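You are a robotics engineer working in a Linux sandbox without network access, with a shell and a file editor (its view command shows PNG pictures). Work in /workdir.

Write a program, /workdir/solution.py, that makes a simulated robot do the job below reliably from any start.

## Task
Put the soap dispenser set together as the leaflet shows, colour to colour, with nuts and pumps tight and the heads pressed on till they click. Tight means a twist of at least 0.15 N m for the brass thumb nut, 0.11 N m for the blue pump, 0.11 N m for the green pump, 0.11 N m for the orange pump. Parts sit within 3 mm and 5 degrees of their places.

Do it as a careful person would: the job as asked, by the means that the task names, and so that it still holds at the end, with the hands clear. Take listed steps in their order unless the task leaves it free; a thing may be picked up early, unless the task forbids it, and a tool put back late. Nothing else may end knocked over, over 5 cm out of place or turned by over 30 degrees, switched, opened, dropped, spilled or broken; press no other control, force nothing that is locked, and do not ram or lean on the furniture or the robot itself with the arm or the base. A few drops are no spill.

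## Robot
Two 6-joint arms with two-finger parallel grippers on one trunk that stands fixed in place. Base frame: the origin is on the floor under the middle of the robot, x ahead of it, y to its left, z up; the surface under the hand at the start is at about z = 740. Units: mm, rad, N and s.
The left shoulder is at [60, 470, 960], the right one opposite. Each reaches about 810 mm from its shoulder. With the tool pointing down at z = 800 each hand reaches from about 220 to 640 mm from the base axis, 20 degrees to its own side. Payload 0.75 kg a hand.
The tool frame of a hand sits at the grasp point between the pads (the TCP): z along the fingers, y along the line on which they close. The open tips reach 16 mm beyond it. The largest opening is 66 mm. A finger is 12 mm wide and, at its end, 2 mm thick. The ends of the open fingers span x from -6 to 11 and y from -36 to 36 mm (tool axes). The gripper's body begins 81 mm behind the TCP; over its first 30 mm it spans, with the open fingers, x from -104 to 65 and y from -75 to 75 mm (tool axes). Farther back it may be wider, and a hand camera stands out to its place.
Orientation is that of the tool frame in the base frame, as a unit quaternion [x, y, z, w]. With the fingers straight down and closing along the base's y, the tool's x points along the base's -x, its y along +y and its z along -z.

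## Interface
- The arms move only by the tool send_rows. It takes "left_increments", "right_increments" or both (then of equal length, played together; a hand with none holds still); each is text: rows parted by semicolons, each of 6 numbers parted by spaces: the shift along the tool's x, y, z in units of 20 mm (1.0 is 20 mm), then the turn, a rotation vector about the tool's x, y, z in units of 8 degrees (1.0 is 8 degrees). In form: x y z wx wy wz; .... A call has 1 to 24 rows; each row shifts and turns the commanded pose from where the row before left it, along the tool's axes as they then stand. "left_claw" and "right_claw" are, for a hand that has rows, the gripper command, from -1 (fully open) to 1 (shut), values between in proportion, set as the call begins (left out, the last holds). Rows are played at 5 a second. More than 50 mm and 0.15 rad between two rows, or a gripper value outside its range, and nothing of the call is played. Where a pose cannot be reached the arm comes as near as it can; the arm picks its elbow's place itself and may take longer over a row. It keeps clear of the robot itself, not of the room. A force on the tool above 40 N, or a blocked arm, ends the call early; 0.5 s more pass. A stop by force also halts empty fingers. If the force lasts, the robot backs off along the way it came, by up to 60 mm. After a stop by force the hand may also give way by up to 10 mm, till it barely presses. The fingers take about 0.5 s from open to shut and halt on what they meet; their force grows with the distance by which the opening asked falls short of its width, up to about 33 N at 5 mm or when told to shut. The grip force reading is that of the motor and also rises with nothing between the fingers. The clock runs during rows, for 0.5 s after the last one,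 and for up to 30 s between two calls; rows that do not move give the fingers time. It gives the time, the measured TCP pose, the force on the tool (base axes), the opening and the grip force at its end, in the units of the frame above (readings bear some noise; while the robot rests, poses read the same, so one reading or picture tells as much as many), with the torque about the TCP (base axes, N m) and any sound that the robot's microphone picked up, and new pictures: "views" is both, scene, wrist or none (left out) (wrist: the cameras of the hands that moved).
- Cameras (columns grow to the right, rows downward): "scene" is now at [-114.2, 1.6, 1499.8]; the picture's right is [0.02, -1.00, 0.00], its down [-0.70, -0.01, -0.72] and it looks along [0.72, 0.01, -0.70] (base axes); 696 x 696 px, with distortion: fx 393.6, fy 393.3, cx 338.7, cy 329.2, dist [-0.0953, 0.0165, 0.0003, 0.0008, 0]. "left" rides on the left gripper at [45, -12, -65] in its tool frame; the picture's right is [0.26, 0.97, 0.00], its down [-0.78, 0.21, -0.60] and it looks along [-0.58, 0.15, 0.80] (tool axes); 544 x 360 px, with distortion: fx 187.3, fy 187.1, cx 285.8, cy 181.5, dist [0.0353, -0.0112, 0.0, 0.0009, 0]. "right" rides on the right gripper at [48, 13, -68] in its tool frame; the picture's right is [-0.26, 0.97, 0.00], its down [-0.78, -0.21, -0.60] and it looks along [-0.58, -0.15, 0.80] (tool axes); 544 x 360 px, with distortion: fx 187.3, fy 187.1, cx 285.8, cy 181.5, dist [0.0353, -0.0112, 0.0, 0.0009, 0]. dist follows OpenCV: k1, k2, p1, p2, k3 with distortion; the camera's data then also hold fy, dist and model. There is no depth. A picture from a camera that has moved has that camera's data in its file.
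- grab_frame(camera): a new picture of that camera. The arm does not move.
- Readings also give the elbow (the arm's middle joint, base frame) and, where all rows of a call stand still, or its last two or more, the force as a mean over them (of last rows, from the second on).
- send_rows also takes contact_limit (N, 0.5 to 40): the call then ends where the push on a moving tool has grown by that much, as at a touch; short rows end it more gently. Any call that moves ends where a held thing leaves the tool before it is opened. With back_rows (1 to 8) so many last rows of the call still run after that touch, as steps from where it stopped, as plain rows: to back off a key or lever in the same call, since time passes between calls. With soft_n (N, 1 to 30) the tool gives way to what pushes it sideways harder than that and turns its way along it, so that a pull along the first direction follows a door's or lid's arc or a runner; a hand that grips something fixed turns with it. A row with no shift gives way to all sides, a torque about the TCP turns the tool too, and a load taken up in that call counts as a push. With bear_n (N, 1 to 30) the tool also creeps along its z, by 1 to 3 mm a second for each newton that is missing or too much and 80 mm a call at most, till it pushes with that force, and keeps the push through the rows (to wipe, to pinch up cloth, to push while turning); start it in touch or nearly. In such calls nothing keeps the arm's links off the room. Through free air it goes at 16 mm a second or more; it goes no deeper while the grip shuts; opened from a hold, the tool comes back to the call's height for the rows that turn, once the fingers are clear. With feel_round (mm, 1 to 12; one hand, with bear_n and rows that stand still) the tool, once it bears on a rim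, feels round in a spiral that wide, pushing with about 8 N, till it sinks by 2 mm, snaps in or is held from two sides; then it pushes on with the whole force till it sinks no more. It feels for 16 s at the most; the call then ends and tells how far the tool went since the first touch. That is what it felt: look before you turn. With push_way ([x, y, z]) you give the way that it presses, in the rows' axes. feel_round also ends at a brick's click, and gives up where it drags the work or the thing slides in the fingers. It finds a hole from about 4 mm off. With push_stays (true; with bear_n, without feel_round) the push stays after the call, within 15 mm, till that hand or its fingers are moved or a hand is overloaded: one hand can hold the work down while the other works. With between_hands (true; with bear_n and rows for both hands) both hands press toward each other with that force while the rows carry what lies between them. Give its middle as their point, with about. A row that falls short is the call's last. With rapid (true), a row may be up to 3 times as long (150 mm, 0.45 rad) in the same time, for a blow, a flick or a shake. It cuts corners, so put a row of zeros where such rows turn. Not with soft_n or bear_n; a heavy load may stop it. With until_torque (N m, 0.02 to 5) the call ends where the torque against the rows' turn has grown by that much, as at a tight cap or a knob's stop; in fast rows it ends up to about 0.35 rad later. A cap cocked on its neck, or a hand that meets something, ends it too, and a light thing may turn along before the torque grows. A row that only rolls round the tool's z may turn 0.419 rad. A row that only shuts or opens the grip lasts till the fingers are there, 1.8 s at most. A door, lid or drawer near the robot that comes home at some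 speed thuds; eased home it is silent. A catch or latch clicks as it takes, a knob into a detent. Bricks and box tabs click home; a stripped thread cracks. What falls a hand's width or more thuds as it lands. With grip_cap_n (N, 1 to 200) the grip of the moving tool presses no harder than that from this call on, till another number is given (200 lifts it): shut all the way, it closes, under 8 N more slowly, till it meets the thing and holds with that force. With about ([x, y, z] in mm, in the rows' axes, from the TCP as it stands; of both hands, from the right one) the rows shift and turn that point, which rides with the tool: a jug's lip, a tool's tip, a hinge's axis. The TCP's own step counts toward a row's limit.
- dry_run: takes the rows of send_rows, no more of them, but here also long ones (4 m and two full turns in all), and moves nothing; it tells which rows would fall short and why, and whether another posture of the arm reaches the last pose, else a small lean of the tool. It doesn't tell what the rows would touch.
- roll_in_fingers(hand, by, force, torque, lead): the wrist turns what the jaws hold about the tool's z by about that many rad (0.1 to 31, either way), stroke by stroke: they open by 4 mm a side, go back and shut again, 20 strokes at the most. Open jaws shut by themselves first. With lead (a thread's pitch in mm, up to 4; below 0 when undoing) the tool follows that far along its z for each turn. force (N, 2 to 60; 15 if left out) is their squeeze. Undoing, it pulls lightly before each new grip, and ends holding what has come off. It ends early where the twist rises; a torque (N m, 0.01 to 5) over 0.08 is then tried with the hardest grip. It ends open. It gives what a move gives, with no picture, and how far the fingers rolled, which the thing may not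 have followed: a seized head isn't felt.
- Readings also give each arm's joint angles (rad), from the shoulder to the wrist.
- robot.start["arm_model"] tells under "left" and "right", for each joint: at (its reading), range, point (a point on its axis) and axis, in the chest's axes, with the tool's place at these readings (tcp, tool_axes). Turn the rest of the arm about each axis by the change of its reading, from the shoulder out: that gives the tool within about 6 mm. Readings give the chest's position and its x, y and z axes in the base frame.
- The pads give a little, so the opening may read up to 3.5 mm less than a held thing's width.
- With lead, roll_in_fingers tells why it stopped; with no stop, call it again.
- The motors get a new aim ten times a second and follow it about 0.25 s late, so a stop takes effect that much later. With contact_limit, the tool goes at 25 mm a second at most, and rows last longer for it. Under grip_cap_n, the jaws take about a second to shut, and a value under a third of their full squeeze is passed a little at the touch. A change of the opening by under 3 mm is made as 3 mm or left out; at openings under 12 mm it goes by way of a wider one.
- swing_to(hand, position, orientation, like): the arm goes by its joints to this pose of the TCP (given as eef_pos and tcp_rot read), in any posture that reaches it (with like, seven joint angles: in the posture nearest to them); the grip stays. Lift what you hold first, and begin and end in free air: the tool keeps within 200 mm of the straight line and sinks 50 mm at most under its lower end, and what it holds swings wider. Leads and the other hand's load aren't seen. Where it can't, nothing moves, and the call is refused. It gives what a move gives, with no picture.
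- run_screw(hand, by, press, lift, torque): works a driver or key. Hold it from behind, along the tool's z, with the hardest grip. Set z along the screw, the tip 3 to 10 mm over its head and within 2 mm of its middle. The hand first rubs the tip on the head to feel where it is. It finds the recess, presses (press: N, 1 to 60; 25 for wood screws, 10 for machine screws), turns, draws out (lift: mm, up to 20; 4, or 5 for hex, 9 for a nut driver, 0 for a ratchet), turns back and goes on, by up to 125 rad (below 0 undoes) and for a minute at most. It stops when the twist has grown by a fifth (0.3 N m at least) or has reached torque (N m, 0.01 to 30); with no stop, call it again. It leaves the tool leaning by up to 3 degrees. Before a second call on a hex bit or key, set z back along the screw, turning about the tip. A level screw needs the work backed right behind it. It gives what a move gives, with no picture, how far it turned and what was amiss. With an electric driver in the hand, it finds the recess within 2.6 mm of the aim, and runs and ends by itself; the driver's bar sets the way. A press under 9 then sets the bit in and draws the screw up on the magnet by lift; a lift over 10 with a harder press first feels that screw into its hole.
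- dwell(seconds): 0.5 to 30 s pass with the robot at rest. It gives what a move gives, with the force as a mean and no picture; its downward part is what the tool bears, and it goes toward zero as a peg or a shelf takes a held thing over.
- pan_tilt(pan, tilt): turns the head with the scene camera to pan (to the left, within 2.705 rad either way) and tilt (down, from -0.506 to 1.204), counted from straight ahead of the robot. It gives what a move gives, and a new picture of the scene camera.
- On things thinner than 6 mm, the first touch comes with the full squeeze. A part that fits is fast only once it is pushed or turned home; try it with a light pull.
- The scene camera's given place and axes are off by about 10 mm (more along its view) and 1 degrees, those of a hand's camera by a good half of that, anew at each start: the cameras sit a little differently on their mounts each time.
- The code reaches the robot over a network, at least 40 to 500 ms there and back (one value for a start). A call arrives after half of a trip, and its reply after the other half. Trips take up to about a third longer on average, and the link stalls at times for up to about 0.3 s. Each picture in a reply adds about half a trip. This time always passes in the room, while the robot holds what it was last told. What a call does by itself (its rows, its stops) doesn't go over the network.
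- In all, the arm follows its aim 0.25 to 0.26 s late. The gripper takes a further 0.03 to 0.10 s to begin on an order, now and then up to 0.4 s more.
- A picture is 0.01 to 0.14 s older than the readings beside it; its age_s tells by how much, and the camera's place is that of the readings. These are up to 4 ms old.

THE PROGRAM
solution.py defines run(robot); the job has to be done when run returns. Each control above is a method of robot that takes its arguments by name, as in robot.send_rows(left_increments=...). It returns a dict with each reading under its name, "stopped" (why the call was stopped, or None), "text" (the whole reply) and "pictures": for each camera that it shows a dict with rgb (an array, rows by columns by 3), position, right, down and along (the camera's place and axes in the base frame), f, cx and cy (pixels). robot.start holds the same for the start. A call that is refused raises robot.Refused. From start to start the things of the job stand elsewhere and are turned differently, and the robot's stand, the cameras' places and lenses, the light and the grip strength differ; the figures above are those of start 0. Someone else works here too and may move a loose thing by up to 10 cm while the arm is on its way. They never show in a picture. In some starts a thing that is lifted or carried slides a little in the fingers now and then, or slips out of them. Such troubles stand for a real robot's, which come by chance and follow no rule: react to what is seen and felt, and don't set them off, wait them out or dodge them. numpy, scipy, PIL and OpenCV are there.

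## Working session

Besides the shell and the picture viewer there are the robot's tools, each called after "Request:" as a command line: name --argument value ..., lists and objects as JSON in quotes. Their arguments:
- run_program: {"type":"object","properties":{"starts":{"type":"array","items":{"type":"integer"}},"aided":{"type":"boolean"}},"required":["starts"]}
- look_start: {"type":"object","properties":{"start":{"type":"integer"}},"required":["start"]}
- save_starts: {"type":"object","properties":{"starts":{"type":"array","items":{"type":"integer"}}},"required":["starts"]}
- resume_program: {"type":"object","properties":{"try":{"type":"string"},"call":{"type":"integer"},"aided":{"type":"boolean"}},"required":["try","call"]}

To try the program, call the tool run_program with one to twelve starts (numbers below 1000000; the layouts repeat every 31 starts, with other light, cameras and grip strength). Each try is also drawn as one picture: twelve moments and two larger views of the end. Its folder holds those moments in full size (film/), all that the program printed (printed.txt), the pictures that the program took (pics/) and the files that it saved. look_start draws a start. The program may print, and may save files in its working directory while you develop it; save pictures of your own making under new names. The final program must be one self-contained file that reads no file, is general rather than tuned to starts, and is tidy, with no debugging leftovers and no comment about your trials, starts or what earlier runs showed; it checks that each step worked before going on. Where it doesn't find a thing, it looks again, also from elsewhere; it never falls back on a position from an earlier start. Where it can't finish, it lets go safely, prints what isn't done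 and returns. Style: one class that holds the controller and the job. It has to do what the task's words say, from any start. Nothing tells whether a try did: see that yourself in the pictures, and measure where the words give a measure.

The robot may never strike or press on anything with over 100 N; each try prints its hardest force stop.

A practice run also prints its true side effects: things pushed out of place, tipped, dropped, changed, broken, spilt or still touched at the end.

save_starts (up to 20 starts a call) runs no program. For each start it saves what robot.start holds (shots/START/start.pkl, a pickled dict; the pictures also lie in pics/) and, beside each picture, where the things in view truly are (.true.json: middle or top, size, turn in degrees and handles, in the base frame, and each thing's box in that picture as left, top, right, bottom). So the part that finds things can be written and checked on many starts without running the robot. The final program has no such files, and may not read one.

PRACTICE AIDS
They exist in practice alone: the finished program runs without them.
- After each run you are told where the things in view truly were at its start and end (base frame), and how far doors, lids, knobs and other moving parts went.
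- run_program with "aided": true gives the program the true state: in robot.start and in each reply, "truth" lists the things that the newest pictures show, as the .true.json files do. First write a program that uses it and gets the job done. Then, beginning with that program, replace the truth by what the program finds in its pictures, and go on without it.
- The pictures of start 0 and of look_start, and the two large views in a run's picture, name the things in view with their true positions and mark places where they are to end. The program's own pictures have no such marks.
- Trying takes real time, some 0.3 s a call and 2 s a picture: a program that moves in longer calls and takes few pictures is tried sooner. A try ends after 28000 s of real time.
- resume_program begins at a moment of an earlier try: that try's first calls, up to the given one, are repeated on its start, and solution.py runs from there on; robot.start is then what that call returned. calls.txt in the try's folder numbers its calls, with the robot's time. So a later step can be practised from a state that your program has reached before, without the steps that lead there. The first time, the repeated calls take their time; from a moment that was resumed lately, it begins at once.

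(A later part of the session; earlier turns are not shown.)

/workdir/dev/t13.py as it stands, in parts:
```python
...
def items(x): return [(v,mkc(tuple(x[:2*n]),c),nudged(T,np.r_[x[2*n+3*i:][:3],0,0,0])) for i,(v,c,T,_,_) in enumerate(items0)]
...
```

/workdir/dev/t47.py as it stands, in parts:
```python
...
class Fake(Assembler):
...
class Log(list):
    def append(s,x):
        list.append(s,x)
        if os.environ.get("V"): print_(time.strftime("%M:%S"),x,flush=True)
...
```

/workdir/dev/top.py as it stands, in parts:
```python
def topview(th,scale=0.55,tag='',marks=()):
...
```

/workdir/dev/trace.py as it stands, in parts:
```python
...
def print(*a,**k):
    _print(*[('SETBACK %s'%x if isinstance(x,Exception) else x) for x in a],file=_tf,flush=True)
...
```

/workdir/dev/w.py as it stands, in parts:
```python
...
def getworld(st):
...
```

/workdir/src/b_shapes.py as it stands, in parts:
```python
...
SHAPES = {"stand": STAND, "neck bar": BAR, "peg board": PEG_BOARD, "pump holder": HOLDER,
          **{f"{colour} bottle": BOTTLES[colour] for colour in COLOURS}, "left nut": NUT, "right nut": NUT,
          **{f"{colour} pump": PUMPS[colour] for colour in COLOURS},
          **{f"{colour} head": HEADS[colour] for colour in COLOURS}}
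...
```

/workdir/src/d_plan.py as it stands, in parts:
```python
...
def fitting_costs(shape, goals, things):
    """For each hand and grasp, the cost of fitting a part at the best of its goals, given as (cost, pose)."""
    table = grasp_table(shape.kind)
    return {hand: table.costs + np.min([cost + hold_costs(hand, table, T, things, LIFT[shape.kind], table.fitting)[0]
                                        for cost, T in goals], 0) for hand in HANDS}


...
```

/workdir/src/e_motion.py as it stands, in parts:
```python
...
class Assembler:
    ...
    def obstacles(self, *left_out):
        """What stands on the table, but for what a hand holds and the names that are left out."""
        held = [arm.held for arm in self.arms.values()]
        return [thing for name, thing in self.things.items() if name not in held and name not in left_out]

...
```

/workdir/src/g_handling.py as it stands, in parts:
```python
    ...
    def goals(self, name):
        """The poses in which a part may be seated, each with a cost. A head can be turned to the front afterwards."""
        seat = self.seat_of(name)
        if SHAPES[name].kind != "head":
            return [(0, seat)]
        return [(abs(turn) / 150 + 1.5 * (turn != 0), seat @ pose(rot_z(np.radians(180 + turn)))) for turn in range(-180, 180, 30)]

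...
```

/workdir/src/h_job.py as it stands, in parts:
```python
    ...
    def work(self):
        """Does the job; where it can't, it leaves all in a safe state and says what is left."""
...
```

```bash
cd /workdir && export OMP_NUM_THREADS=1 OPENBLAS_NUM_THREADS=1 && cat dev/w.py | head -20 && (nohup nice python dev/t47.py 2 $(seq 0 30) > t47_2.txt 2>&1 &) ; cat src/a_geom.py
```

```text
exec(open('/workdir/dev/off.py').read())
exec(open('/workdir/dev/top.py').read())
def getworld(st):
    Wd=pickle.load(open('/workdir/worlds/%d.pkl'%st,'rb')); th={}
    sh={'stand':STAND,'leaflet':LEAFLET,'neck bar':BAR,'peg board':PEG_BOARD,'pump holder':HOLDER}
    for n,T in Wd.items():
        c=n.split()[0]
        if n in sh: th[n]=Record(shape=sh[n],T=T)
        elif 'nut' in n: th[n]=Record(shape=NUT,T=T)
        elif 'bottle' in n: th[c+' bottle']=Record(shape=BOTTLES[c],T=T)
        elif 'head' in n: th[c+' head']=Record(shape=HEADS[c],T=T)
        else: th[n]=Record(shape=PUMPS[c],T=T)
    a,b=sorted([th.pop('nut1'),th.pop('nut2')],key=lambda t:-t.T[1,3]); th['left nut'],th['right nut']=a,b
    th['rest']=Record(shape=REST,T=up(th['neck bar'].T,-16)); return th
def goals(th,n):
    T=th['stand'].T@pose(None,(0,*SEATS[n]))
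    return [(abs(wrap(a,360))/120,T@pose(rot_z(np.radians(180+a)))) for a in range(0,360,30)] if 'head' in n else [(0,T)]
def desc(m):
    if m is None: return 'NONE'
    tool=forward(m.hand,m.q); return '%s%s %.0f w%d t%d'%(m.hand[0],'' if m.direct else '+',m.cost,m.width,180-lean(tool))
"""Puts the soap dispenser set together with two arms.

The hands first calibrate their joints and cameras on the stand and survey the
table. Every part is then found again from close by, gripped, measured in the
fingers and fitted, in the leaflet's order: bottles, neck bar, nuts, pumps and
heads. Each step is checked by sight or touch before the next one begins.

Lengths are in mm, angles in rad unless a name says degrees. A pose is a 4 x 4
matrix in the base frame.
"""
from collections import namedtuple
from contextlib import suppress
from functools import lru_cache
from itertools import islice
from types import SimpleNamespace as Record

import cv2
import numpy as np
from scipy.ndimage import map_coordinates
from scipy.spatial import ConvexHull
from scipy.spatial.transform import Rotation

# ---------------------------------------------------------------- geometry

UP = np.array([0.0, 0.0, 1.0])


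def rot_x(a):
    c, s = np.cos(a), np.sin(a)
    return np.array([[1, 0, 0], [0, c, -s], [0, s, c]])


def rot_y(a):
    c, s = np.cos(a), np.sin(a)
    return np.array([[c, 0, s], [0, 1, 0], [-s, 0, c]])


def rot_z(a):
    c, s = np.cos(a), np.sin(a)
    return np.array([[c, -s, 0], [s, c, 0], [0, 0, 1]])


def pose(rotation=None, position=(0, 0, 0)):
    T = np.eye(4)
    if rotation is not None:
        T[:3, :3] = rotation
    T[:3, 3] = position
    return T


def inverse(T):
    return pose(T[:3, :3].T, -T[:3, :3].T @ T[:3, 3])


def apply(T, points):
    return np.asarray(points, float) @ T[:3, :3].T + T[:3, 3]


def shifted(T, by):
    return pose(T[:3, :3], T[:3, 3] + by)


def to_pose(v):
    """The pose of a shift and a rotation vector."""
    return pose(cv2.Rodrigues(np.array(v[3:6], float))[0], v[:3])


def to_vector(T):
    return np.r_[T[:3, 3], Rotation.from_matrix(T[:3, :3]).as_rotvec()]


def nudged(T, v):
    """T shifted and turned about its own origin, both in base axes."""
    return pose(to_pose(v)[:3, :3] @ T[:3, :3], T[:3, 3] + v[:3])


def turned_about(T, point, angle):
    """T turned about the vertical through a point."""
    return pose(rot_z(angle), point - rot_z(angle) @ point) @ T


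def between(A, B, share):
    turn = to_vector(inverse(A) @ B)[3:] * share
    return pose(A[:3, :3] @ to_pose(np.r_[0, 0, 0, turn])[:3, :3],
                A[:3, 3] + share * (B[:3, 3] - A[:3, 3]))


def straight(A, B, step):
    """Poses from A (left out) to B, about a step apart."""
    move = to_vector(inverse(A) @ B)
    count = int(max(np.linalg.norm(move[:3]), 200 * np.linalg.norm(move[3:])) / step) + 1
    return [between(A, B, k / count) for k in range(1, count + 1)]


def unit(v):
    return v / (np.linalg.norm(v, axis=-1, keepdims=True) + 1e-12)


def wrap(angle, period=2 * np.pi):
    return (angle + period / 2) % period - period / 2


def heading(T):
    return np.arctan2(T[1, 0], T[0, 0])


def lean(T):
    """Degrees between a pose's z axis and the vertical."""
    return np.degrees(np.arccos(np.clip(T[2, 2], -1, 1)))


def tool_axes(azimuth, tilt, roll=0.0):
    """A tool that points down, tilted toward an azimuth and rolled about its z."""
    return rot_z(azimuth) @ rot_y(np.pi - tilt) @ rot_z(roll)


# -------------------------------------------------------------- kinematics

HANDS = ("left", "right")
OTHER = {"left": "right", "right": "left"}
MIRROR = {"left": -1.0, "right": 1.0}
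SHOULDER = {"left": np.array([60.0, 470, 960]), "right": np.array([60.0, -470, 960])}
UPPER_ARM = np.array([60.0, 0, 300])
FOREARM, HAND_LENGTH = 300.0, 199.7
JOINT_LOW = np.array([-3.0, -1.7, 0.36, -2.95, -1.75, -2.97])
JOINT_HIGH = np.array([3.0, 1.17, 2.9, 2.95, 2.1, 2.97])
JOINT_SPARE = np.array([0, 0.04, 0.08, 0.04, 0.05, 0.04])


def links(hand, q):
    """Axes of the arm's links, with the elbow's and the wrist's place."""
    s = MIRROR[hand]
    waist = rot_z(s * q[0])
    upper = waist @ rot_y(q[1])
    fore = upper @ rot_y(q[2])
    rolled = fore @ rot_z(s * q[3])
    bent = rolled @ rot_y(q[4])
    elbow = SHOULDER[hand] + upper @ UPPER_ARM
    return (upper, fore, rolled, bent, bent @ rot_z(s * q[5])), elbow, elbow + FOREARM * fore[:, 2]


def forward(hand, q):
    axes, _, wrist = links(hand, q)
    return pose(axes[4], wrist + HAND_LENGTH * axes[4][:, 2])


def joint_lines(hand, q):
    """A point on each joint's axis, and its direction."""
    (upper, fore, rolled, bent, _), elbow, wrist = links(hand, q)
    s = MIRROR[hand]
    return (np.array([SHOULDER[hand], SHOULDER[hand], elbow, wrist, wrist, wrist]),
            np.array([s * UP, upper[:, 1], upper[:, 1], s * fore[:, 2], rolled[:, 1], s * bent[:, 2]]))


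def jacobian(hand, q, point):
    places, axes = joint_lines(hand, q)
    return np.vstack([np.cross(axes, point - places).T, axes.T])


def gravity_torque(hand, q):
    """N m that the arm's own weight puts on each joint."""
    (upper, fore, _, bent, tool), elbow, wrist = links(hand, q)
    places, axes = joint_lines(hand, q)
    torque = np.zeros(6)
    for joints, mass, centre in ((2, 0.79, SHOULDER[hand] + upper @ [21, 0, 206]),
                                 (3, 0.32, elbow + 106 * fore[:, 2]),
                                 (4, 0.41, elbow + 251 * fore[:, 2]),
                                 (5, 0.12, wrist + 47 * bent[:, 2]),
                                 (6, 0.60, wrist + tool @ [-22, 0, 120])):
        arm = centre - places[:joints]
        torque[:joints] += 0.00981 * mass * (axes[:joints, 1] * arm[:, 0] - axes[:joints, 0] * arm[:, 1])
    return torque


def postures(hand, poses, low=JOINT_LOW, high=JOINT_HIGH):
    """Joint angles for many tool poses, shaped (pose, wrist flip, joint); NaN where out of reach."""
    s, upper = MIRROR[hand], np.linalg.norm(UPPER_ARM)
    R = poses[:, :3, :3]
    wrist = poses[:, :3, 3] - HAND_LENGTH * R[:, :, 2] - SHOULDER[hand]
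    azimuth = np.arctan2(wrist[:, 1], wrist[:, 0])
    cosine = ((wrist ** 2).sum(1) - upper ** 2 - FOREARM ** 2) / (2 * upper * FOREARM)
    bend = np.arccos(np.clip(cosine, -1, 1))
    pitch = (np.arctan2(np.hypot(wrist[:, 0], wrist[:, 1]), wrist[:, 2])
             - np.arctan2(FOREARM * np.sin(bend), upper + FOREARM * np.cos(bend)))
    kink = np.arctan2(UPPER_ARM[0], UPPER_ARM[2])
    ca, sa, cp, sp = np.cos(azimuth), np.sin(azimuth), np.cos(pitch + bend), np.sin(pitch + bend)
    M = np.array([[ca * cp, sa * cp, -sp], [-sa, ca, 0 * sa], [ca * sp, sa * sp, cp]]).transpose(2, 0, 1) @ R
    q = np.stack([np.stack([s * azimuth, pitch - kink, bend + kink,
                            s * np.arctan2(f * M[:, 1, 2], f * M[:, 0, 2]),
                            f * np.arccos(np.clip(M[:, 2, 2], -1, 1)),
                            s * np.arctan2(f * M[:, 2, 1], -f * M[:, 2, 0])], 1) for f in (1, -1)], 1)
    q[((q < low) | (q > high)).any(2)] = np.nan
    return q


def joint_path(hand, poses, q, spare=0.0):
    """Joint angles that follow poses from q on without a jump; None where the arm can't."""
    path = []
    low, high = np.minimum(JOINT_LOW - spare, q - 0.005), np.maximum(JOINT_HIGH + spare, q + 0.005)
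    for options in postures(hand, np.array(poses), low, high):
        jumps = np.nan_to_num(np.abs(options - q).max(1), nan=9)
        if jumps.min() > 0.6:
            return None
        q = options[jumps.argmin()]
        path.append(q)
    return path


# ------------------------------------------------------------ convex pieces

def convex(points, colour):
    """A convex piece: corners, face planes, and edges with the faces on either side."""
    points = np.asarray(points, float)
    hull = ConvexHull(points)
    face, k = np.nonzero(hull.neighbors > np.arange(len(hull.neighbors))[:, None])
    near, far = hull.equations[face], hull.equations[hull.neighbors[face, k]]
    sharp = (near[:, :3] * far[:, :3]).sum(1) < 0.99999
    corners = points[hull.vertices]
    centre = (corners.min(0) + corners.max(0)) / 2
    return Record(corners=corners, colour=colour, planes=np.unique(hull.equations.round(5), axis=0),
                  start=points[hull.simplices[face, (k + 1) % 3]][sharp],
                  end=points[hull.simplices[face, (k + 2) % 3]][sharp],
                  near=near[sharp], far=far[sharp], centre=centre, half=corners.max(0) - centre, round=False,
                  radius=np.linalg.norm(corners - centre, axis=1).max())


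def box(x, y, z, colour):
    return convex([(a, b, c) for a in x for b in y for c in z], colour)


def ring(rx, ry, z, centre=(0, 0), sides=24):
    a = np.arange(sides) * 2 * np.pi / sides
    return np.c_[centre[0] + rx * np.cos(a), centre[1] + ry * np.sin(a), np.full(sides, float(z))]


def lathe(profile, colour, centre=(0, 0), sides=24):
    """A piece about the z axis from rows of (z, radius) or (z, x radius, y radius)."""
    grow = 2 / (1 + np.cos(np.pi / sides))
    piece = convex(np.vstack([ring(grow * row[1], grow * row[-1], row[0], centre, sides)
                              for row in profile]), colour)
    piece.round = True
    return piece


def along_edges(start, end, spacing):
    """Points along line segments, with the number of the segment that each lies on."""
    length = np.linalg.norm(end - start, axis=1)
    reach = np.r_[0, np.cumsum(length)]
    at = np.arange(spacing / 2, reach[-1], spacing)
    index = np.searchsorted(reach, at) - 1
    share = (at - reach[index]) / length[index]
    return start[index] + share[:, None] * (end - start)[index], index


def distance_to(piece, points):
    """About how far points lie outside a piece; a round one counts as the cylinder that holds it."""
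    off = np.abs(points - piece.centre)
    if piece.round:
        squeeze = piece.half[0] / piece.half[1]
        beyond = np.stack([np.hypot(off[:, 0], off[:, 1] * squeeze) - piece.half[0], off[:, 2] - piece.half[2]])
    else:
        beyond = (off - piece.half).T
    distance = np.sqrt((np.maximum(beyond, 0) ** 2).sum(0)) + np.minimum(beyond.max(0), 0)
    if not piece.round and np.abs(piece.planes[:, :3]).max(1).min() < 0.999:
        distance = np.maximum(distance, (points @ piece.planes[:, :3].T + piece.planes[:, 3]).max(1))
    return distance


def pierces(piece, eye, points, limit=1.0, margin=0.0):
    """Which rays from the eye to the points meet the piece before that share of their length."""
    rays = points - eye
    hit = np.zeros(len(points), bool)
    near = np.linalg.norm(np.cross(unit(rays), piece.centre - eye), axis=1) < piece.radius + abs(margin)
    if near.any():
        slope = rays[near] @ piece.planes[:, :3].T + 1e-12
        t = (margin - piece.planes[:, :3] @ eye - piece.planes[:, 3]) / slope
        enter, leave = np.where(slope < 0, t, 0).max(1), np.where(slope > 0, t, np.inf).min(1)
        hit[near] = (enter < leave) & (enter < limit)
    return hit
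```

```bash
cd /workdir && cat src/b_shapes.py src/c_vision.py
```

```text
# ------------------------------------------------------ the set and the hand

TABLE = 740.0
COLOURS = ("blue", "green", "orange")
WELLS = {"blue": 85.0, "green": 0.0, "orange": -85.0}
POSTS = (143.0, -143.0)
WELL_FLOOR, POST_TOP, STUD_TOP = 10.0, 107.0, 125.5


def shape(kind, colour, pieces, holes=(), blank=None):
    corners = np.vstack([piece.corners for piece in pieces])
    coloured = [piece for piece in pieces if piece.colour == colour]
    middle = np.average([piece.centre for piece in coloured], 0, [piece.half.prod() for piece in coloured])
    return Record(kind=kind, colour=colour, pieces=pieces, holes=holes, blank=blank, corners=corners,
                  low=corners.min(0), high=corners.max(0), coloured=coloured, middle=middle)


def bottle_shape(colour):
    return shape("bottle", colour, [
        lathe([(0, 23, 33.7), (5, 23.3, 34.6), (56, 23.3, 34.6), (64, 22.6, 32), (72, 21.2, 28.4)], colour, sides=32),
        lathe([(72, 21.2, 28.4), (79, 19.1, 24.3), (86, 16.4, 19.3)], colour, sides=32),
        lathe([(86, 16.4, 19.3), (96, 11.2, 11.2)], colour, sides=32),
        lathe([(96, 11), (120, 11)], colour)], blank=box((-25, 25), (-22, 22), (12, 52), None))


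def pump_shape(colour):
    return shape("pump", colour, [
        lathe([(0, 15), (18, 15)], colour), lathe([(18, 7.5), (26, 7.5)], colour, sides=16),
        lathe([(26, 4), (38, 4)], "plain", sides=16), lathe([(-30, 2), (-18.6, 6), (0, 6)], "plain", sides=16),
        lathe([(-98, 2), (-30, 2)], "plain", sides=12)])


def head_shape(colour):
    spout = [(x, side * half, z) for x, half in ((8, 7.3), (35.5, 3)) for side in (1, -1) for z in (15, 21.5)]
    return shape("head", colour, [lathe([(13, 13), (21.3, 13), (23, 11.2)], colour),
                                  lathe([(0, 8), (13, 8)], colour, sides=16), convex(spout, colour)])


BOTTLES = {colour: bottle_shape(colour) for colour in COLOURS}
PUMPS = {colour: pump_shape(colour) for colour in COLOURS}
HEADS = {colour: head_shape(colour) for colour in COLOURS}
NUT = shape("nut", "brass", [lathe([(6, 12), (17, 12)], "brass"), lathe([(0, 7.6), (6, 7.6)], "brass", sides=16)],
            [(0, 0, 17, 2.9), (0, 0, 0, 2.9)])
STAND = shape("stand", "dark", [box((-42.5, 42.5), (-160, 160), (0, 30), "dark")]
              + [lathe([(30, 6.5), (POST_TOP, 6.5)], "plain", (0, y), 16) for y in POSTS]
              + [lathe([(POST_TOP, 3), (STUD_TOP, 3)], "plain", (0, y), 12) for y in POSTS])
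BAR = shape("bar", "plain", [box((-21, 21), (-158, 158), (0, 6), "plain")],
            [(0, y, 6, 13) for y in WELLS.values()] + [(0, y, 6, 3.5) for y in POSTS])
REST = shape("rest", "wood", [box((-30, 30), (y - 6, y + 6), (0, 16), "wood") for y in (110, -110)]
             + [box((-6, 6), (-104, 104), (0, 4), "wood")])
PEG_BOARD = shape("peg board", "wood", [box((-30, 30), (-100, 100), (0, 12), "wood")]
                  + [lathe([(12, 7), (24, 3)], None, (0, y), 8) for y in (-65, 0, 65)])
HOLDER = shape("holder", "plain", [box((-20, 20), (-105, 105), (105, 108), "plain"),
                                   box((-40, 40), (-105, 105), (0, 4), "plain")]
               + [box((-20, 20), (y - 2, y + 2), (4, 105), "plain") for y in (103, -103)],
               [(0, y, 108, 7) for y in (-70, 0, 70)])
LEAFLET = shape("leaflet", "white", [convex([(x + dx, y, z) for x, z in ((0, 0), (134, 265)) for dx in (0, 2)
                                             for y in (-210, 210)], "white")])

SHAPES = {"stand": STAND, "neck bar": BAR, "peg board": PEG_BOARD, "pump holder": HOLDER,
          **{f"{colour} bottle": BOTTLES[colour] for colour in COLOURS}, "left nut": NUT, "right nut": NUT,
          **{f"{colour} pump": PUMPS[colour] for colour in COLOURS},
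          **{f"{colour} head": HEADS[colour] for colour in COLOURS}}
SEATS = {"neck bar": (0, POST_TOP), "left nut": (POSTS[0], 119.5), "right nut": (POSTS[1], 119.5),
         **{f"{colour} {kind}": (WELLS[colour], z) for colour in COLOURS
            for kind, z in (("bottle", WELL_FLOOR), ("pump", 120.0), ("head", 150.5))}}
RESTING = {"bar": [pose()],
           "bottle": [pose(), pose(rot_y(np.pi / 2), (0, 0, 23.3))],
           "nut": [pose(), pose(rot_x(np.pi), (0, 0, 17)), pose(rot_y(np.pi / 2), (0, 0, 12))],
           "pump": [pose(rot_y(1.54), (0, 0, 14.8)), pose(rot_y(1.33), (0, 0, 14.6))],
           "head": [pose(), pose(rot_x(np.pi), (0, 0, 23)), pose(rot_y(0.5), (0, 0, 3.9))]
           + [pose(rot_y(0.29) @ rot_x(side * roll), (0, 0, z)) for roll, z in ((np.pi / 2, 13), (1.19, 7.5)) for side in (1, -1)]}

PAD = np.array([3.0, 0.0, 10.0])
OPEN = 66.0
MOUNTS = {"left": to_pose([47.8, -12.2, -67.4, -0.544, -0.419, 1.263]),
          "right": to_pose([47.8, 12.7, -68.7, -0.448, -0.583, 1.760])}


@lru_cache(maxsize=None)
def stand_with(*parts):
    """The stand as one shape with parts, each given by its name and by how far it has sunk into its seat."""
    return shape("stand", "dark", STAND.pieces + [convex(piece.corners + (0, *SEATS[name]) - sunk * UP, piece.colour)
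                                                  for name, sunk in parts for piece in SHAPES[name].coloured])


def finger_ends(gap):
    """The tapering ends of the fingers, as the hand's camera sees them."""
    corners = [(x, y, z) for z, xs, ys in ((16.85, (-2.2, 7.6), (0.2, 1.45)), (-30, (-17.1, 17.9), (3.8, 20.6)))
               for x in xs for y in ys]
    return shape("fingers", "dark", [convex([(x, side * (gap / 2 + y), z) for x, y, z in corners], "dark")
                                     for side in (1, -1)])


def finger_roots(gap):
    """The rest of the fingers, up to the rounded knuckles below the camera."""
    profiles = (((-22, -29), (20, -29), (27, -45), (-26, -45)),
                ((-26, -45), (27, -45), (34, -52), (35, -57), (32, -64), (-26, -64)))
    return [convex([(x - back, side * (gap / 2 + y), z) for x, z in profile for y, back in ((4.5, 0), (12, 0), (30, 7))], None)
            for profile in profiles for side in (1, -1)]


def filled(x, y, z, radius):
    """Balls (x, y, z, radius) that fill a box."""
    axes = [np.linspace(low + radius, high - radius, max(2, int(np.ceil((high - low) / (1.4 * radius)))))
            if high - low > 2 * radius else [(low + high) / 2] for low, high in (x, y, z)]
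    return [(a, b, c, 1.15 * radius) for a in axes[0] for b in axes[1] for c in axes[2]]


@lru_cache(maxsize=None)
def hand_balls(gap):
    """The gripper as balls in the tool frame."""
    balls = (filled((-38, 32), (-78, 78), (-101, -72), 14.5) + filled((44, 68), (-26, 26), (-94, -68), 12)
             + filled((-118, -40), (-26, 26), (-141, -90), 18) + filled((-42, 42), (-36, 36), (-150, -100), 24)
             + [(0, 0, -175, 36), (0, 0, -205, 36)])
    finger = filled((-28, 32), (4, 32), (-72, -34), 14)
    for z in (15.2, 12, 8.5, 4.5, 0, -5, -11, -18, -26):
        share = (16.5 - z) / 46.5
        radius = max(1.4, 0.8 + 8.5 * share)
        low, high = -2.4 - 15 * share + radius, 7.8 + 11 * share - radius
        finger += [(x, 3.6 * share + radius, z, radius) for x in np.linspace(low, high, 3)]
    return np.array(balls + [(x, side * (gap / 2 + y), z, r) for side in (1, -1) for x, y, z, r in finger])


def part_balls(model):
    """A part as balls in its own frame."""
    balls = []
    for piece in model.pieces:
        radius = max(piece.half.min(), 3.0)
        apart = max(radius, piece.half.max() / 11)
        spans = [np.linspace(-1, 1, int(np.ceil(2 * (half - radius) / apart)) + 1) * (half - radius)
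                 if half > radius + 0.5 else [0.0] for half in piece.half]
        grid = np.array([(x, y, z) for x in spans[0] for y in spans[1] for z in spans[2]])
        if piece.round and len(spans[0]) > 1:
            size = np.abs(grid[:, :2]).max(0)
            grid[:, :2] /= np.maximum(np.linalg.norm(grid[:, :2] / size, axis=1), 1)[:, None]
        balls += [(*(piece.centre + point), radius) for point in grid]
    return np.array(balls)


# ----------------------------------------------------------------- pictures

# What sets a colour off from the table. Things of a plain colour may be lighter or darker than what lies behind them.
CHROMA = {"blue": (-0.75, -0.25, 1.0), "green": (-1.2, 1.6, -0.55), "orange": (1.0, -0.6, -0.4),
          "brass": (0.4, 0.6, -1.0), "wood": (1.0, 0.0, -1.0), "white": (0.33, 0.33, 0.33),
          "plain": (0.33, 0.33, 0.33), "dark": (-0.33, -0.33, -0.33)}
HUES = {"blue": (200, 240, 0.45), "green": (105, 165, 0.33), "orange": (8, 29, 0.62),
        "brass": (36, 56, 0.55), "wood": (22, 42, 0.25)}
WORKSPACE = ((480, 30), (290, 660))


def new_view(picture, T, near=True):
    """A picture with its lens and pose; colours are scaled so that the table is grey 128."""
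    rgb = picture["rgb"].astype(np.float32)
    pixels = rgb[::3, ::3].reshape(-1, 3)
    light = pixels.mean(1)
    pixels = pixels[light > 0.7 * np.percentile(light, 85)]
    return Record(rgb=rgb * (128 / np.median(pixels, 0)), T=T, lens=np.array(picture["dist"], float),
                  K=np.array([[picture["f"], 0, picture["cx"]], [0, picture["fy"], picture["cy"]], [0, 0, 1]]),
                  hidden=np.zeros(rgb.shape[:2], np.uint8), layers={}, near=near)


def camera_pose(view, offset, mount):
    return forward(view.hand, view.joints + offset) @ mount


def layer(view, colour):
    """A picture that is high inside things of a colour."""
    if colour not in view.layers:
        view.layers[colour] = view.rgb @ np.array(CHROMA[colour], np.float32)
    return view.layers[colour]


def colour_mask(view, colour):
    if ("mask", colour) not in view.layers:
        if "hsv" not in view.layers:
            view.layers["hsv"] = cv2.cvtColor(cv2.GaussianBlur(view.rgb, (0, 0), 0.6), cv2.COLOR_RGB2HSV)
        hue, saturation, value = cv2.split(view.layers["hsv"])
        low, high, vivid = HUES[colour]
        view.layers["mask", colour] = ((hue > low) & (hue < high) & (saturation > vivid)
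                                       & (saturation * value > 20)).astype(np.uint8)
    return view.layers["mask", colour]


def project(view, points, T=None):
    """Pixels of points that are given in the frame T (the base frame if left out)."""
    seen = apply(inverse(view.T) if T is None else inverse(view.T) @ T, points)
    return to_pixels(view, seen)


def to_pixels(view, seen):
    depth = np.maximum(seen[..., 2], 1e-2)
    x, y = seen[..., 0] / depth, seen[..., 1] / depth
    k1, k2, p1, p2 = view.lens[:4]
    r = np.minimum(x * x + y * y, 3.6)
    gain = 1 + k1 * r + k2 * r * r + p1 * 2 * np.clip(y, -2, 2) + p2 * 2 * np.clip(x, -2, 2)
    return np.stack([view.K[0, 0] * (x * gain + p2 * r) + view.K[0, 2],
                     view.K[1, 1] * (y * gain + p1 * r) + view.K[1, 2]], -1).clip(-9000, 9000)


def on_level(view, pixel, height):
    """Where the ray through a pixel meets a level plane; None if it looks above it."""
    x, y = cv2.undistortPoints(np.array([[pixel]], float), view.K, view.lens)[0, 0]
    ray = view.T[:3, :3] @ [x, y, 1]
    scale = (height - view.T[2, 3]) / ray[2]
    return view.T[:3, 3] + scale * ray if scale > 0 else None


def sample(image, pixels, order=1):
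    return map_coordinates(image, [pixels[..., 1], pixels[..., 0]], order=order, mode="nearest")


def in_sight(view, pixels, border=3):
    height, width = view.hidden.shape
    return ((pixels > border).all(-1) & (pixels < [width - 1 - border, height - 1 - border]).all(-1)
            & (sample(view.hidden, pixels, 0) == 0))


def paint(image, view, pieces, T, value=1, origin=(0, 0)):
    """Fills the outlines of pieces into an image whose corner lies at a pixel of the view."""
    relative = inverse(view.T) @ T
    for piece in pieces:
        points = piece.corners
        if piece.radius > 25:
            points = np.vstack([points, along_edges(piece.start, piece.end, 4.0)[0]])
        seen = apply(relative, points)
        seen = seen[seen[:, 2] > 3]
        if len(seen) > 2:
            outline = cv2.convexHull(((to_pixels(view, seen) - origin) * 16).astype(np.int32))
            cv2.fillConvexPoly(image, outline, value, shift=4)
    return image


def unobstructed(view, points, blockers, margin=1.0):
    """Which points of the base frame the camera sees past these things."""
    free = np.ones(len(points), bool)
    for thing in blockers:
        back = inverse(thing.T)
        eye, local = apply(back, view.T[:3, 3]), apply(back, points)
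        for piece in thing.shape.pieces:
            free &= ~pierces(piece, eye, local, 0.995, margin)
    return free


def outline(view, shape, T, blockers=(), spacing=2.5):
    """The visible outline of a shape: points in its frame, their outward normals in the picture, colours."""
    eye = apply(inverse(T), view.T[:3, 3])
    found = [(np.zeros((0, 3)),) * 3 + (np.zeros(0, object),)]
    for piece in shape.pieces:
        rim = (piece.near[:, :3] @ eye + piece.near[:, 3] > 0) != (piece.far[:, :3] @ eye + piece.far[:, 3] > 0)
        if piece.colour is None or not rim.any():
            continue
        step = spacing * max(np.linalg.norm(piece.centre - eye), 60) / view.K[0, 0]
        points, edge = along_edges(piece.start[rim], piece.end[rim], step)
        across = unit(np.cross((piece.end - piece.start)[rim][edge], points - eye))
        across *= np.sign((across * (points - piece.centre)).sum(1))[:, None]
        keep = distance_to(shape.blank, points) > 0 if shape.blank else np.ones(len(points), bool)
        for other in shape.pieces:
            if other is not piece:
                alike = other.colour == piece.colour
                keep &= ~pierces(other, eye, points, *((9.0, -0.05) if alike else (0.998, 0.3)))
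        found.append((points[keep], (piece.end - piece.start)[rim][edge][keep], across[keep],
                      np.full(keep.sum(), piece.colour, object)))
    for x, y, z, radius in shape.holes:
        if unit(eye - (x, y, z))[2] * (1 if z else -1) < 0.2:
            continue
        across = ring(1, 1, 0, sides=int(8 + 1.5 * radius))
        found.append(((x, y, z) + radius * across, np.cross(UP, across), across, np.full(len(across), "plain", object)))
    points, tangents, across, colours = (np.concatenate(part) for part in zip(*found))
    pixels = project(view, points, T)
    normals = unit((project(view, points + 0.2 * unit(tangents), T) - pixels) @ [[0, 1], [-1, 0]])
    normals *= np.sign((normals * (project(view, points + 0.2 * across, T) - pixels)).sum(1))[:, None]
    keep = in_sight(view, pixels) & (apply(inverse(view.T) @ T, points)[:, 2] > 10)
    keep[keep] = unobstructed(view, apply(T, points[keep]), blockers)
    return points[keep], pixels[keep], normals[keep], colours[keep]


def match_edges(view, shape, T, reach, blockers=()):
    """Pairs the outline with the nearest fitting edges of the picture, up to reach pixels away."""
    points, pixels, normals, colours = outline(view, shape, T, blockers)
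    steps = np.arange(-reach - 1.5, reach + 1.6, 0.5)
    lines = pixels[:, None] + steps[:, None] * normals[:, None]
    sideways = (normals @ [[0, 1], [-1, 0]])[:, None]
    fall = np.zeros((len(points), len(steps) - 4))
    for colour in set(colours):
        mine = colours == colour
        profile = sum(sample(layer(view, colour), lines[mine] + k * sideways[mine]) for k in (-0.8, 0, 0.8)) / 3
        drop = profile[:, :-4] - profile[:, 4:]
        if colour == "dark":
            drop *= profile[:, :-4] > -75
        fall[mine] = np.abs(drop) if colour == "plain" else drop
    steps = steps[2:-2]
    peak = (fall[:, 1:-1] >= fall[:, :-2]) & (fall[:, 1:-1] > fall[:, 2:])
    best = 1 + np.argmax(peak * fall[:, 1:-1] * (1 - 0.6 * (steps[1:-1] / (reach + 0.5)) ** 2), 1)
    row = np.arange(len(best))
    before, top, after = fall[row, best - 1], fall[row, best], fall[row, best + 1]
    offset = steps[best] + 0.25 * np.clip((before - after) / (before - 2 * top + after - 1e-9), -1, 1)
    edges = pixels + offset[:, None] * normals
    weight = np.clip((top - 5) / 15, 0, 1) * peak[row, best - 1] * in_sight(view, edges)
    return Record(view=view, points=points, normals=normals, edges=edges, weight=weight,
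                  offset=offset, colours=colours)


def edge_gaps(match, relative, swell=0.0):
    """Weighted pixel gaps between matched edges and the outline at a pose in the camera's frame."""
    pixels = to_pixels(match.view, apply(relative, match.points))
    return match.weight * (((pixels - match.edges) * match.normals).sum(1) + swell)


def robust_fit(gaps, guess, mean, spread, tolerance, rounds=3):
    """Gauss-Newton on pixel gaps with a prior; outliers count less."""
    x = np.array(guess, float)
    for _ in range(rounds):
        r = gaps(x)
        J = np.stack([(gaps(x + 1e-3 * step) - r) / 1e-3 for step in np.diag(spread)], 1)
        w = 1.5 / (1 + (r / tolerance) ** 2) ** 2 / max(tolerance, 0.8) ** 2
        normal = J.T @ (J * w[:, None]) + np.eye(len(x))
        x -= spread * np.linalg.solve(normal, J.T @ (w * r) + (x - mean) / spread)
    return x


def fit_shape(views, shape, place, spread, reaches=(6, 4, 3, 2), blockers=(), swell=(0.0, 0.8)):
    """Fits the pose place(x) of a shape to pictures; x is near zero, within about its spread.

    Blur and shading move all edges in or out a little. That swell, given as mean and spread in pixels,
    is fitted too, so that it isn't taken for a change of distance.
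    """
    spread = np.r_[spread, swell[1]]
    x = mean = np.r_[np.zeros(len(spread) - 1), swell[0]]
    for reach in reaches:
        matches = [match_edges(view, shape, place(x[:-1]), reach, blockers) for view in views]
        backs = [inverse(view.T) for view in views]

        def gaps(values):
            T = place(values[:-1])
            return np.concatenate([edge_gaps(m, back @ T, values[-1]) for m, back in zip(matches, backs)])

        x = robust_fit(gaps, x, mean, spread, 0.35 * reach + 0.3)
    hits = np.concatenate([m.weight * (np.abs(m.offset - np.clip(x[-1], -0.7, 0.7)) < 1.2) for m in matches])
    expected = max(len(hits) + 10, (shape.high - shape.low).max() / 4)
    return Record(T=place(x[:-1]), x=x[:-1], swell=x[-1], share=hits.sum() / expected,
                  absent=hits.sum() < 0.2 * (len(hits) - 25))


def match_fingers(views, mount):
    """The open fingers' edges in a blend of views, in which all that lies behind them is blurred away."""
    blend = Record(**vars(views[0]))
    blend.rgb = np.sort([view.rgb for view in views], 0)[2 * len(views) // 3]
    blend.hidden, blend.layers, blend.T = np.zeros_like(blend.hidden), {}, mount
    paint(blend.hidden, blend, [box((-17, 18), (side * 34, side * 58), (-32, -15), None) for side in (1, -1)], np.eye(4))
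    fit = fit_shape([blend], finger_ends(OPEN), lambda x: pose(None, x), (5, 5, 5), (24, 12, 6, 3, 2))
    return match_edges(blend, finger_ends(OPEN), fit.T, 2)


def level_grid(centre, reach, height, cell):
    """Points of a level plane around a centre, as rows along x and columns along y."""
    xs, ys = (middle + np.arange(-half, half + 1, cell) for middle, half in zip(centre, reach))
    return np.stack(np.broadcast_arrays(xs[:, None], ys, height), -1)


def from_above(view, image, grid):
    """An image of a view as it lies on a level grid, and how well the camera sees each point."""
    seen = apply(inverse(view.T), grid)
    pixels = to_pixels(view, seen).astype(np.float32)
    free = cv2.remap(1 - view.hidden, pixels, None, cv2.INTER_NEAREST) * (seen[..., 2] > 20)
    sharpness = np.clip(2.5 - np.linalg.norm(seen, axis=-1) / view.K[0, 0] / 2.0, 0, 1) if view.near else 1.0
    return cv2.remap(image, pixels, None, cv2.INTER_LINEAR), cv2.erode(free, None) * np.float32(sharpness)


def peaks(score, count, apart):
    """Rows and columns of the highest places of a map."""
    score = score.copy()
    for _ in range(count):
        row, column = np.unravel_index(score.argmax(), score.shape)
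        yield row, column
        score[max(row - apart, 0):row + apart + 1, max(column - apart, 0):column + apart + 1] = -np.inf


def plate_guesses(views, shape, height, centre, reach, count=4, cell=4.0):
    """Likely poses of a long flat thing, from the edges that the views show at the levels of its plates."""
    plates = [piece for piece in shape.pieces if piece.half[0] > 15 and piece.half[1] > 50]
    maps = []
    for plate in plates:
        grid = level_grid(centre, np.add(reach, 170), height + plate.centre[2] + plate.half[2], cell)
        total, seen = 0, 0.7
        for view in views:
            image, weight = from_above(view, cv2.GaussianBlur(layer(view, "white"), (0, 0), 0.8), grid)
            slope = (cv2.Sobel(image, -1, 0, 1) + 1j * cv2.Sobel(image, -1, 1, 0)) / 8
            total, seen = total + weight * slope ** 2 / (np.abs(slope) ** 2 + 9), seen + weight
        maps.append(total / seen)
    headings = np.radians(np.arange(-90, 90, 2.5))
    u, v = np.mgrid[-168:169:cell, -168:169:cell]
    scores = np.zeros((len(headings),) + grid.shape[:2], np.float32)
    for score, angle in zip(scores, headings):
        x, y = np.abs(u * np.cos(angle) + v * np.sin(angle)), np.abs(v * np.cos(angle) - u * np.sin(angle))
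        for plate, edges in zip(plates, maps):
            sides = np.exp(-((x - plate.half[0]) / cell) ** 2) * (y < plate.half[1])
            ends = np.exp(-((y - plate.half[1]) / cell) ** 2) * (x < plate.half[0])
            score += cv2.filter2D((edges * np.exp(-2j * angle)).real.astype(np.float32), -1,
                                  (sides - 2 * ends).astype(np.float32), borderType=cv2.BORDER_CONSTANT)
    best = np.where((np.abs(grid[..., :2] - centre) <= reach).all(-1), scores.max(0), -1e6)
    return [pose(rot_z(headings[scores[:, i, j].argmax()]), (*grid[i, j, :2], height))
            for i, j in peaks(best, count, 3)]


def best_views(views, point, count):
    """The nearest views that show a point."""
    showing = [view for view in views if apply(inverse(view.T), point)[2] > 10
               and in_sight(view, project(view, point[None]), 8)[0]]
    return sorted(showing, key=lambda view: np.linalg.norm(view.T[:3, 3] - point))[:count]


def fit_level(views, shape, T, spread=(8, 8, 0.3, 0.06), **options):
    """Fits the place and heading of a thing that stands level."""
    return fit_shape(views, shape, lambda x: nudged(T, np.r_[x[:3], 0, 0, x[3]]), spread, **options)


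def find_plate(views, shape, height, centre, reach, blockers=()):
    fits = []
    for T in plate_guesses(views, shape, height, centre, reach):
        chosen = best_views(views, apply(T, shape.pieces[0].centre), 6) or views[:1]
        fits.append(fit_level(chosen, shape, T, blockers=blockers))
    return max(fits, key=lambda fit: fit.share)


def find_leaflet(views, stand):
    """The leaflet leans behind the stand; where it isn't seen, that space is kept clear all the same."""
    usual = stand @ pose(None, (170, 0, 0))
    views = sorted(views, key=lambda view: -len(outline(view, LEAFLET, usual)[0]))[:8:2]
    reaches = (12, 7, 4, 2) if views[0].near else (6, 4, 2)
    best = max((fit_level(views, LEAFLET, stand @ pose(None, (x, y, 0)), (20, 20, 0.3, 0.1), reaches=reaches)
                for x in range(115, 270, 25) for y in range(-140, 141, 28)), key=lambda fit: fit.share)
    return best.T if best.share > 0.4 else usual
```

```bash
cd /workdir && sleep 570; cat t47_2.txt | cut -c1-400
```

```text
1 t52 pick g pump c20 w30; lay g pump; lay b head; turn o pump c9 t30 a-123; lay g head; !The set is put together.
0 t73 DRAG holder [ -1. 142.] 1; pick o pump c17 w4; lay o pump; turn right nut c10 t40 a-123; lay b pump; turn b pump c9 t36 a-142; lay g pump; turn g pump c12 t30 a-76; turn o pump c12 t36 a-66; lay b head; DRAG holder [   0. -125.] -2; !The set is put together.
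2 t46 pick b pump c18 w8; lay b pump; lay o pump; !The set is put together.
3 t58 lay right nut; pick b pump c15 w8; lay b pump; turn g pump c10 t36 a-113; lay o pump; lay b head; lay g head; !The set is put together.
4 t80 DRAG holder [-66.  -1.] -2; pick b pump c15 w30; lay b pump; DRAG holder [  2. -28.] -28; DRAG holder [ 34. -19.] -39; pick g pump c31 w12; lay g pump; pick o head c20 w26; lay o head; turn right nut c11 t40 a-104; lay g pump; turn o pump c9 t30 a-113; DRAG holder [30. 49.] 67; !The set is put together.
5 t51 pick g pump c17 w4; lay g pump; lay b pump; lay o pump; lay b head; !The set is put together.
6 t36 lay right nut; pick b pump c16 w4; lay b pump; turn g pump c10 t36 a-113; lay b head; !The set is put together.
7 t36 pick o pump c15 w30; lay o pump; lay b pump; pick g pump c15 w30; lay g pump; !The set is put together.
9 t37 lay g pump; lay b pump; pick o pump c16 w8; lay o pump; !The set is put together.
10 t46 lay g pump; !The set is put together.
8 t100 DRAG stand [-6. 33.] 5; lay right nut; lay b pump; lay g head; DRAG holder [  8. -15.] 16; pick g pump c17 w4; lay g pump; lay o bottle; turn g pump c11 t36 a-104; lay o pump; !The set is put together.
12 t55 DRAG holder [-17. -10.] 0; lay g pump; lay o pump; lay b pump; turn o pump c9 t30 a-113; lay b head; pick g head c17 w16; lay g head; !The set is put together.
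11 t69 lay o bottle; lay g bottle; lay right nut; lay b pump; turn b pump c11 t36 a-123; lay g pump; turn g pump c10 t36 a-132; pick o pump c15 w4; lay o pump; lay g head; !The set is put together.
14 t32 lay o pump; lay b head; !The set is put together.
15 t36 pick g pump c20 w4; lay g pump; lay o pump; !The set is put together.
13 t72 lay right nut; DRAG holder [46. 78.] 0; lay b pump; turn right nut c10 t30 a-104; lay g pump; turn o pump c12 t30 a-66; lay b head; DRAG holder [-44. -75.] 1; !The set is put together.
17 t24 pick o head c18 w26; lay o head; pick b pump c17 w8; lay b pump; !The set is put together.
16 t44 lay right nut; lay o bottle; lay b pump; !The set is put together.
19 t60 lay right nut; lay b pump; lay o pump; lay g head; !The set is put together.
18 t85 pick b pump c39 w4; lay b pump; pick b pump c42 w4; lay b pump; pick b pump c42 w4; lay b pump; pick b pump c42 w4; lay b pump; pick b pump c43 w4; LAYBACK b pump; !the b pump can't be brought to its place; pick b pump c49 w4; LAYBACK b pump; pick b pump c52 w4; LAYBACK b pump; pick b pump c55 w4; LAYBACK b pump; pick b pump c58 w4; LAYBACK b pump; pick b pump c62 w4; LAYBACK b pump; !the b
```

```bash
cd /workdir && sleep 200; tail -n +20 t47_2.txt | cut -c1-900; cat dev/top.py | head -30; ls runs | grep -E "start(18|49|80|111)$"
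```

```text
18 t85 pick b pump c39 w4; lay b pump; pick b pump c42 w4; lay b pump; pick b pump c42 w4; lay b pump; pick b pump c42 w4; lay b pump; pick b pump c43 w4; LAYBACK b pump; !the b pump can't be brought to its place; pick b pump c49 w4; LAYBACK b pump; pick b pump c52 w4; LAYBACK b pump; pick b pump c55 w4; LAYBACK b pump; pick b pump c58 w4; LAYBACK b pump; pick b pump c62 w4; LAYBACK b pump; !the b pump can't be brought to its place; pick b pump c67 w4; LAYBACK b pump; pick b pump c70 w4; lay b pump; pick b pump c42 w4; lay b pump; pick b pump c43 w4; lay b pump; pick b pump c45 w4; lay b pump; !the b pump can't be brought to its place; pick b pump c71 w4; lay b pump; pick b pump c42 w4; lay b pump; pick b pump c42 w4; lay b pump; pick b pump c47 w4; lay b pump; pick b pump c47 w4; lay b pump; !the b pump can't be brought to its place; pick b pump c42 w4; lay b pump; pick b pump c50 w4; l
20 t39 lay o bottle; lay right nut; lay b pump; turn b pump c10 t30 a-104; lay g pump; turn g pump c10 t30 a-113; !The set is put together.
21 t63 pick g pump c16 w4; lay g pump; lay b pump; DRAG holder [ 50. -88.] 18; pick o pump c18 w4; lay o pump; turn right nut c11 t40 a-85; turn o pump c9 t30 a-142; lay b head; pick g head c16 w48; lay g head; DRAG holder [-38.  70.] -14; !The set is put together.
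22 t48 lay right nut; lay b pump; pick o pump c19 w4; lay o pump; turn o pump c10 t30 a-113; lay b head; !The set is put together.
24 t56 lay o pump; lay b pump; lay g pump; lay g head; !The set is put together.
23 t73 pick g pump c19 w4; lay g pump; turn g pump c10 t30 a-113; lay o pump; lay g head; seat g head c8; !The set is put together.
25 t29 lay b head; lay b pump; turn g pump c9 t30 a-123; pick o pump c17 w4; lay o pump; turn o pump c10 t36 a-104; !The set is put together.
26 t32 lay b pump; lay b head; !The set is put together.
28 t28 pick g pump c16 w8; lay g pump; turn g pump c10 t30 a-104; !The set is put together.
27 t36 lay b pump; lay g pump; turn g pump c10 t30 a-113; pick o pump c15 w30; lay o pump; turn o pump c10 t30 a-104; pick b head c15 w26; lay b head; !The set is put together.
def topview(th,scale=0.55,tag='',marks=()):
    W,H=int(1400*scale),int(680*scale); im=np.full((H,W,3),235,'uint8')
    P=lambda p:np.c_[(700-p[:,1])*scale,(840-p[:,0])*scale]
    col={'blue':(220,90,20),'green':(30,160,30),'orange':(0,110,255),'brass':(0,170,200),'wood':(110,160,200),'plain':(150,150,150),'dark':(60,60,60),'white':(255,255,255),None:(90,90,90)}
    ps=[(apply(t.T,p.corners),p.colour) for t in th.values() for p in t.shape.pieces]
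    for c,k in sorted(ps,key=lambda e:e[0][:,2].max()):
        h=cv2.convexHull((P(c)*16).astype(np.int32))
        if c[:,2].min()>835 and np.ptp(c[:,:2],axis=0).max()>150: cv2.polylines(im,[h],True,(0,0,0),1,cv2.LINE_AA,4)
        else: cv2.fillConvexPoly(im,h,col[k],cv2.LINE_AA,4); cv2.polylines(im,[h],True,(90,90,90),1,cv2.LINE_AA,4) if k=='white' else 0
    for n in marks: cv2.circle(im,tuple(P(apply(th[n].T,th[n].shape.middle)[None])[0].astype(int).tolist()),int(30*scale),(255,0,255),1,cv2.LINE_AA)
    cv2.putText(im,tag,(W-40,45),0,.6,(0,0,255),2); cv2.rectangle(im,(0,0),(W-1,H-1),(0,0,0)); return im
038_start18
055_start80
```

```bash
cd /workdir && export OMP_NUM_THREADS=1 OPENBLAS_NUM_THREADS=1 && cat t47_2.txt | tail -3 | cut -c1-300; grep -E "blue pump" runs/055_start80/trace.txt | grep -E "REACH|LAY|SEAT|DONE" | head; cat > dev/t48.py <<'E'
exec(open('/workdir/dev/t47.py').read().split('from multiprocessing')[0])
n=int(sys.argv[2]); x=Fake(getworld(n),np.random.default_rng(1000*int(sys.argv[1])+n))
ims=[topview(x.things,.8,'0',['blue pump'])]
old=x.lay_down
class Done(Exception): pass
def ld(hand,m):
    nm=x.arms[hand].held; t=x.arms[hand].hold.move
    print(nm,'taken',t.hand,t.cost,t.width,t.q.round(2),'laid',m and (round(m.cost,1),m.T[:3,3].round(),m.q.round(2)),x.fitted)
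    old(hand,m); ims.append(topview(x.things,.8,str(len(ims)),[nm]))
    if len(ims)==4: raise Done
x.lay_down=ld
try: x.work()
except Done: pass
cv2.imwrite('v/m.png',np.vstack([ims[0],ims[-1]]))
for name in ['blue pump']:
    f=fitting_costs(SHAPES[name],x.goals(name),x.obstacles(name)); print({h:np.sort(c)[:5].round(1) for h,c in f.items()})
E
python dev/t48.py 2 18
```

```text
28 t28 pick g pump c16 w8; lay g pump; turn g pump c10 t30 a-104; !The set is put together.
27 t36 lay b pump; lay g pump; turn g pump c10 t30 a-113; pick o pump c15 w30; lay o pump; turn o pump c10 t30 a-104; pick b head c15 w26; lay b head; !The set is put together.
29 t41 lay g pump; turn g pump c10 t36 a-113; lay o pump; lay o head; !The set is put together.
1078 REACH_FOR blue pump right c16 w30 tilt24 e2.70
1154 REACH_FOR blue pump left c7 w30 tilt18 e1.26
1184 SEAT blue pump left c4 w30 tilt71 e1.85
1218  REACH_FOR blue pump left c3 w30 tilt30 e1.37 turn-189
1315 DONE blue pump [ 0.5  0.  86. ] yaw 96.0 tilt 0 stand [459.0, 100.0] -89.0 bottle 86.0 real 1543
blue pump taken right 38.676679781398 4 [ 0.54  0.43  2.12 -0.14  0.83 -0.34] laid (np.float64(33.8), array([575., -70., 755.]), array([0.46, 1.12, 0.82, 0.59, 0.87, 0.88])) ['orange bottle', 'green bottle', 'blue bottle', 'neck bar', 'left nut', 'right nut']
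blue pump taken right 41.6477799627438 4 [0.49 1.08 0.89 0.39 0.74 1.02] laid (np.float64(33.0), array([575., -70., 755.]), array([0.49, 1.07, 0.9 , 0.39, 0.73, 1.02])) ['orange bottle', 'green bottle', 'blue bottle', 'neck bar', 'left nut', 'right nut']
blue pump taken right 41.61565552062871 4 [0.48 1.08 0.89 0.4  0.74 1.  ] laid (np.float64(33.0), array([575., -70., 755.]), array([0.49, 1.07, 0.9 , 0.39, 0.73, 1.02])) ['orange bottle', 'green bottle', 'blue bottle', 'neck bar', 'left nut', 'right nut']
{'left': array([1.2, 1.3, 1.8, 1.9, 1.9]), 'right': array([inf, inf, inf, inf, inf])}
```

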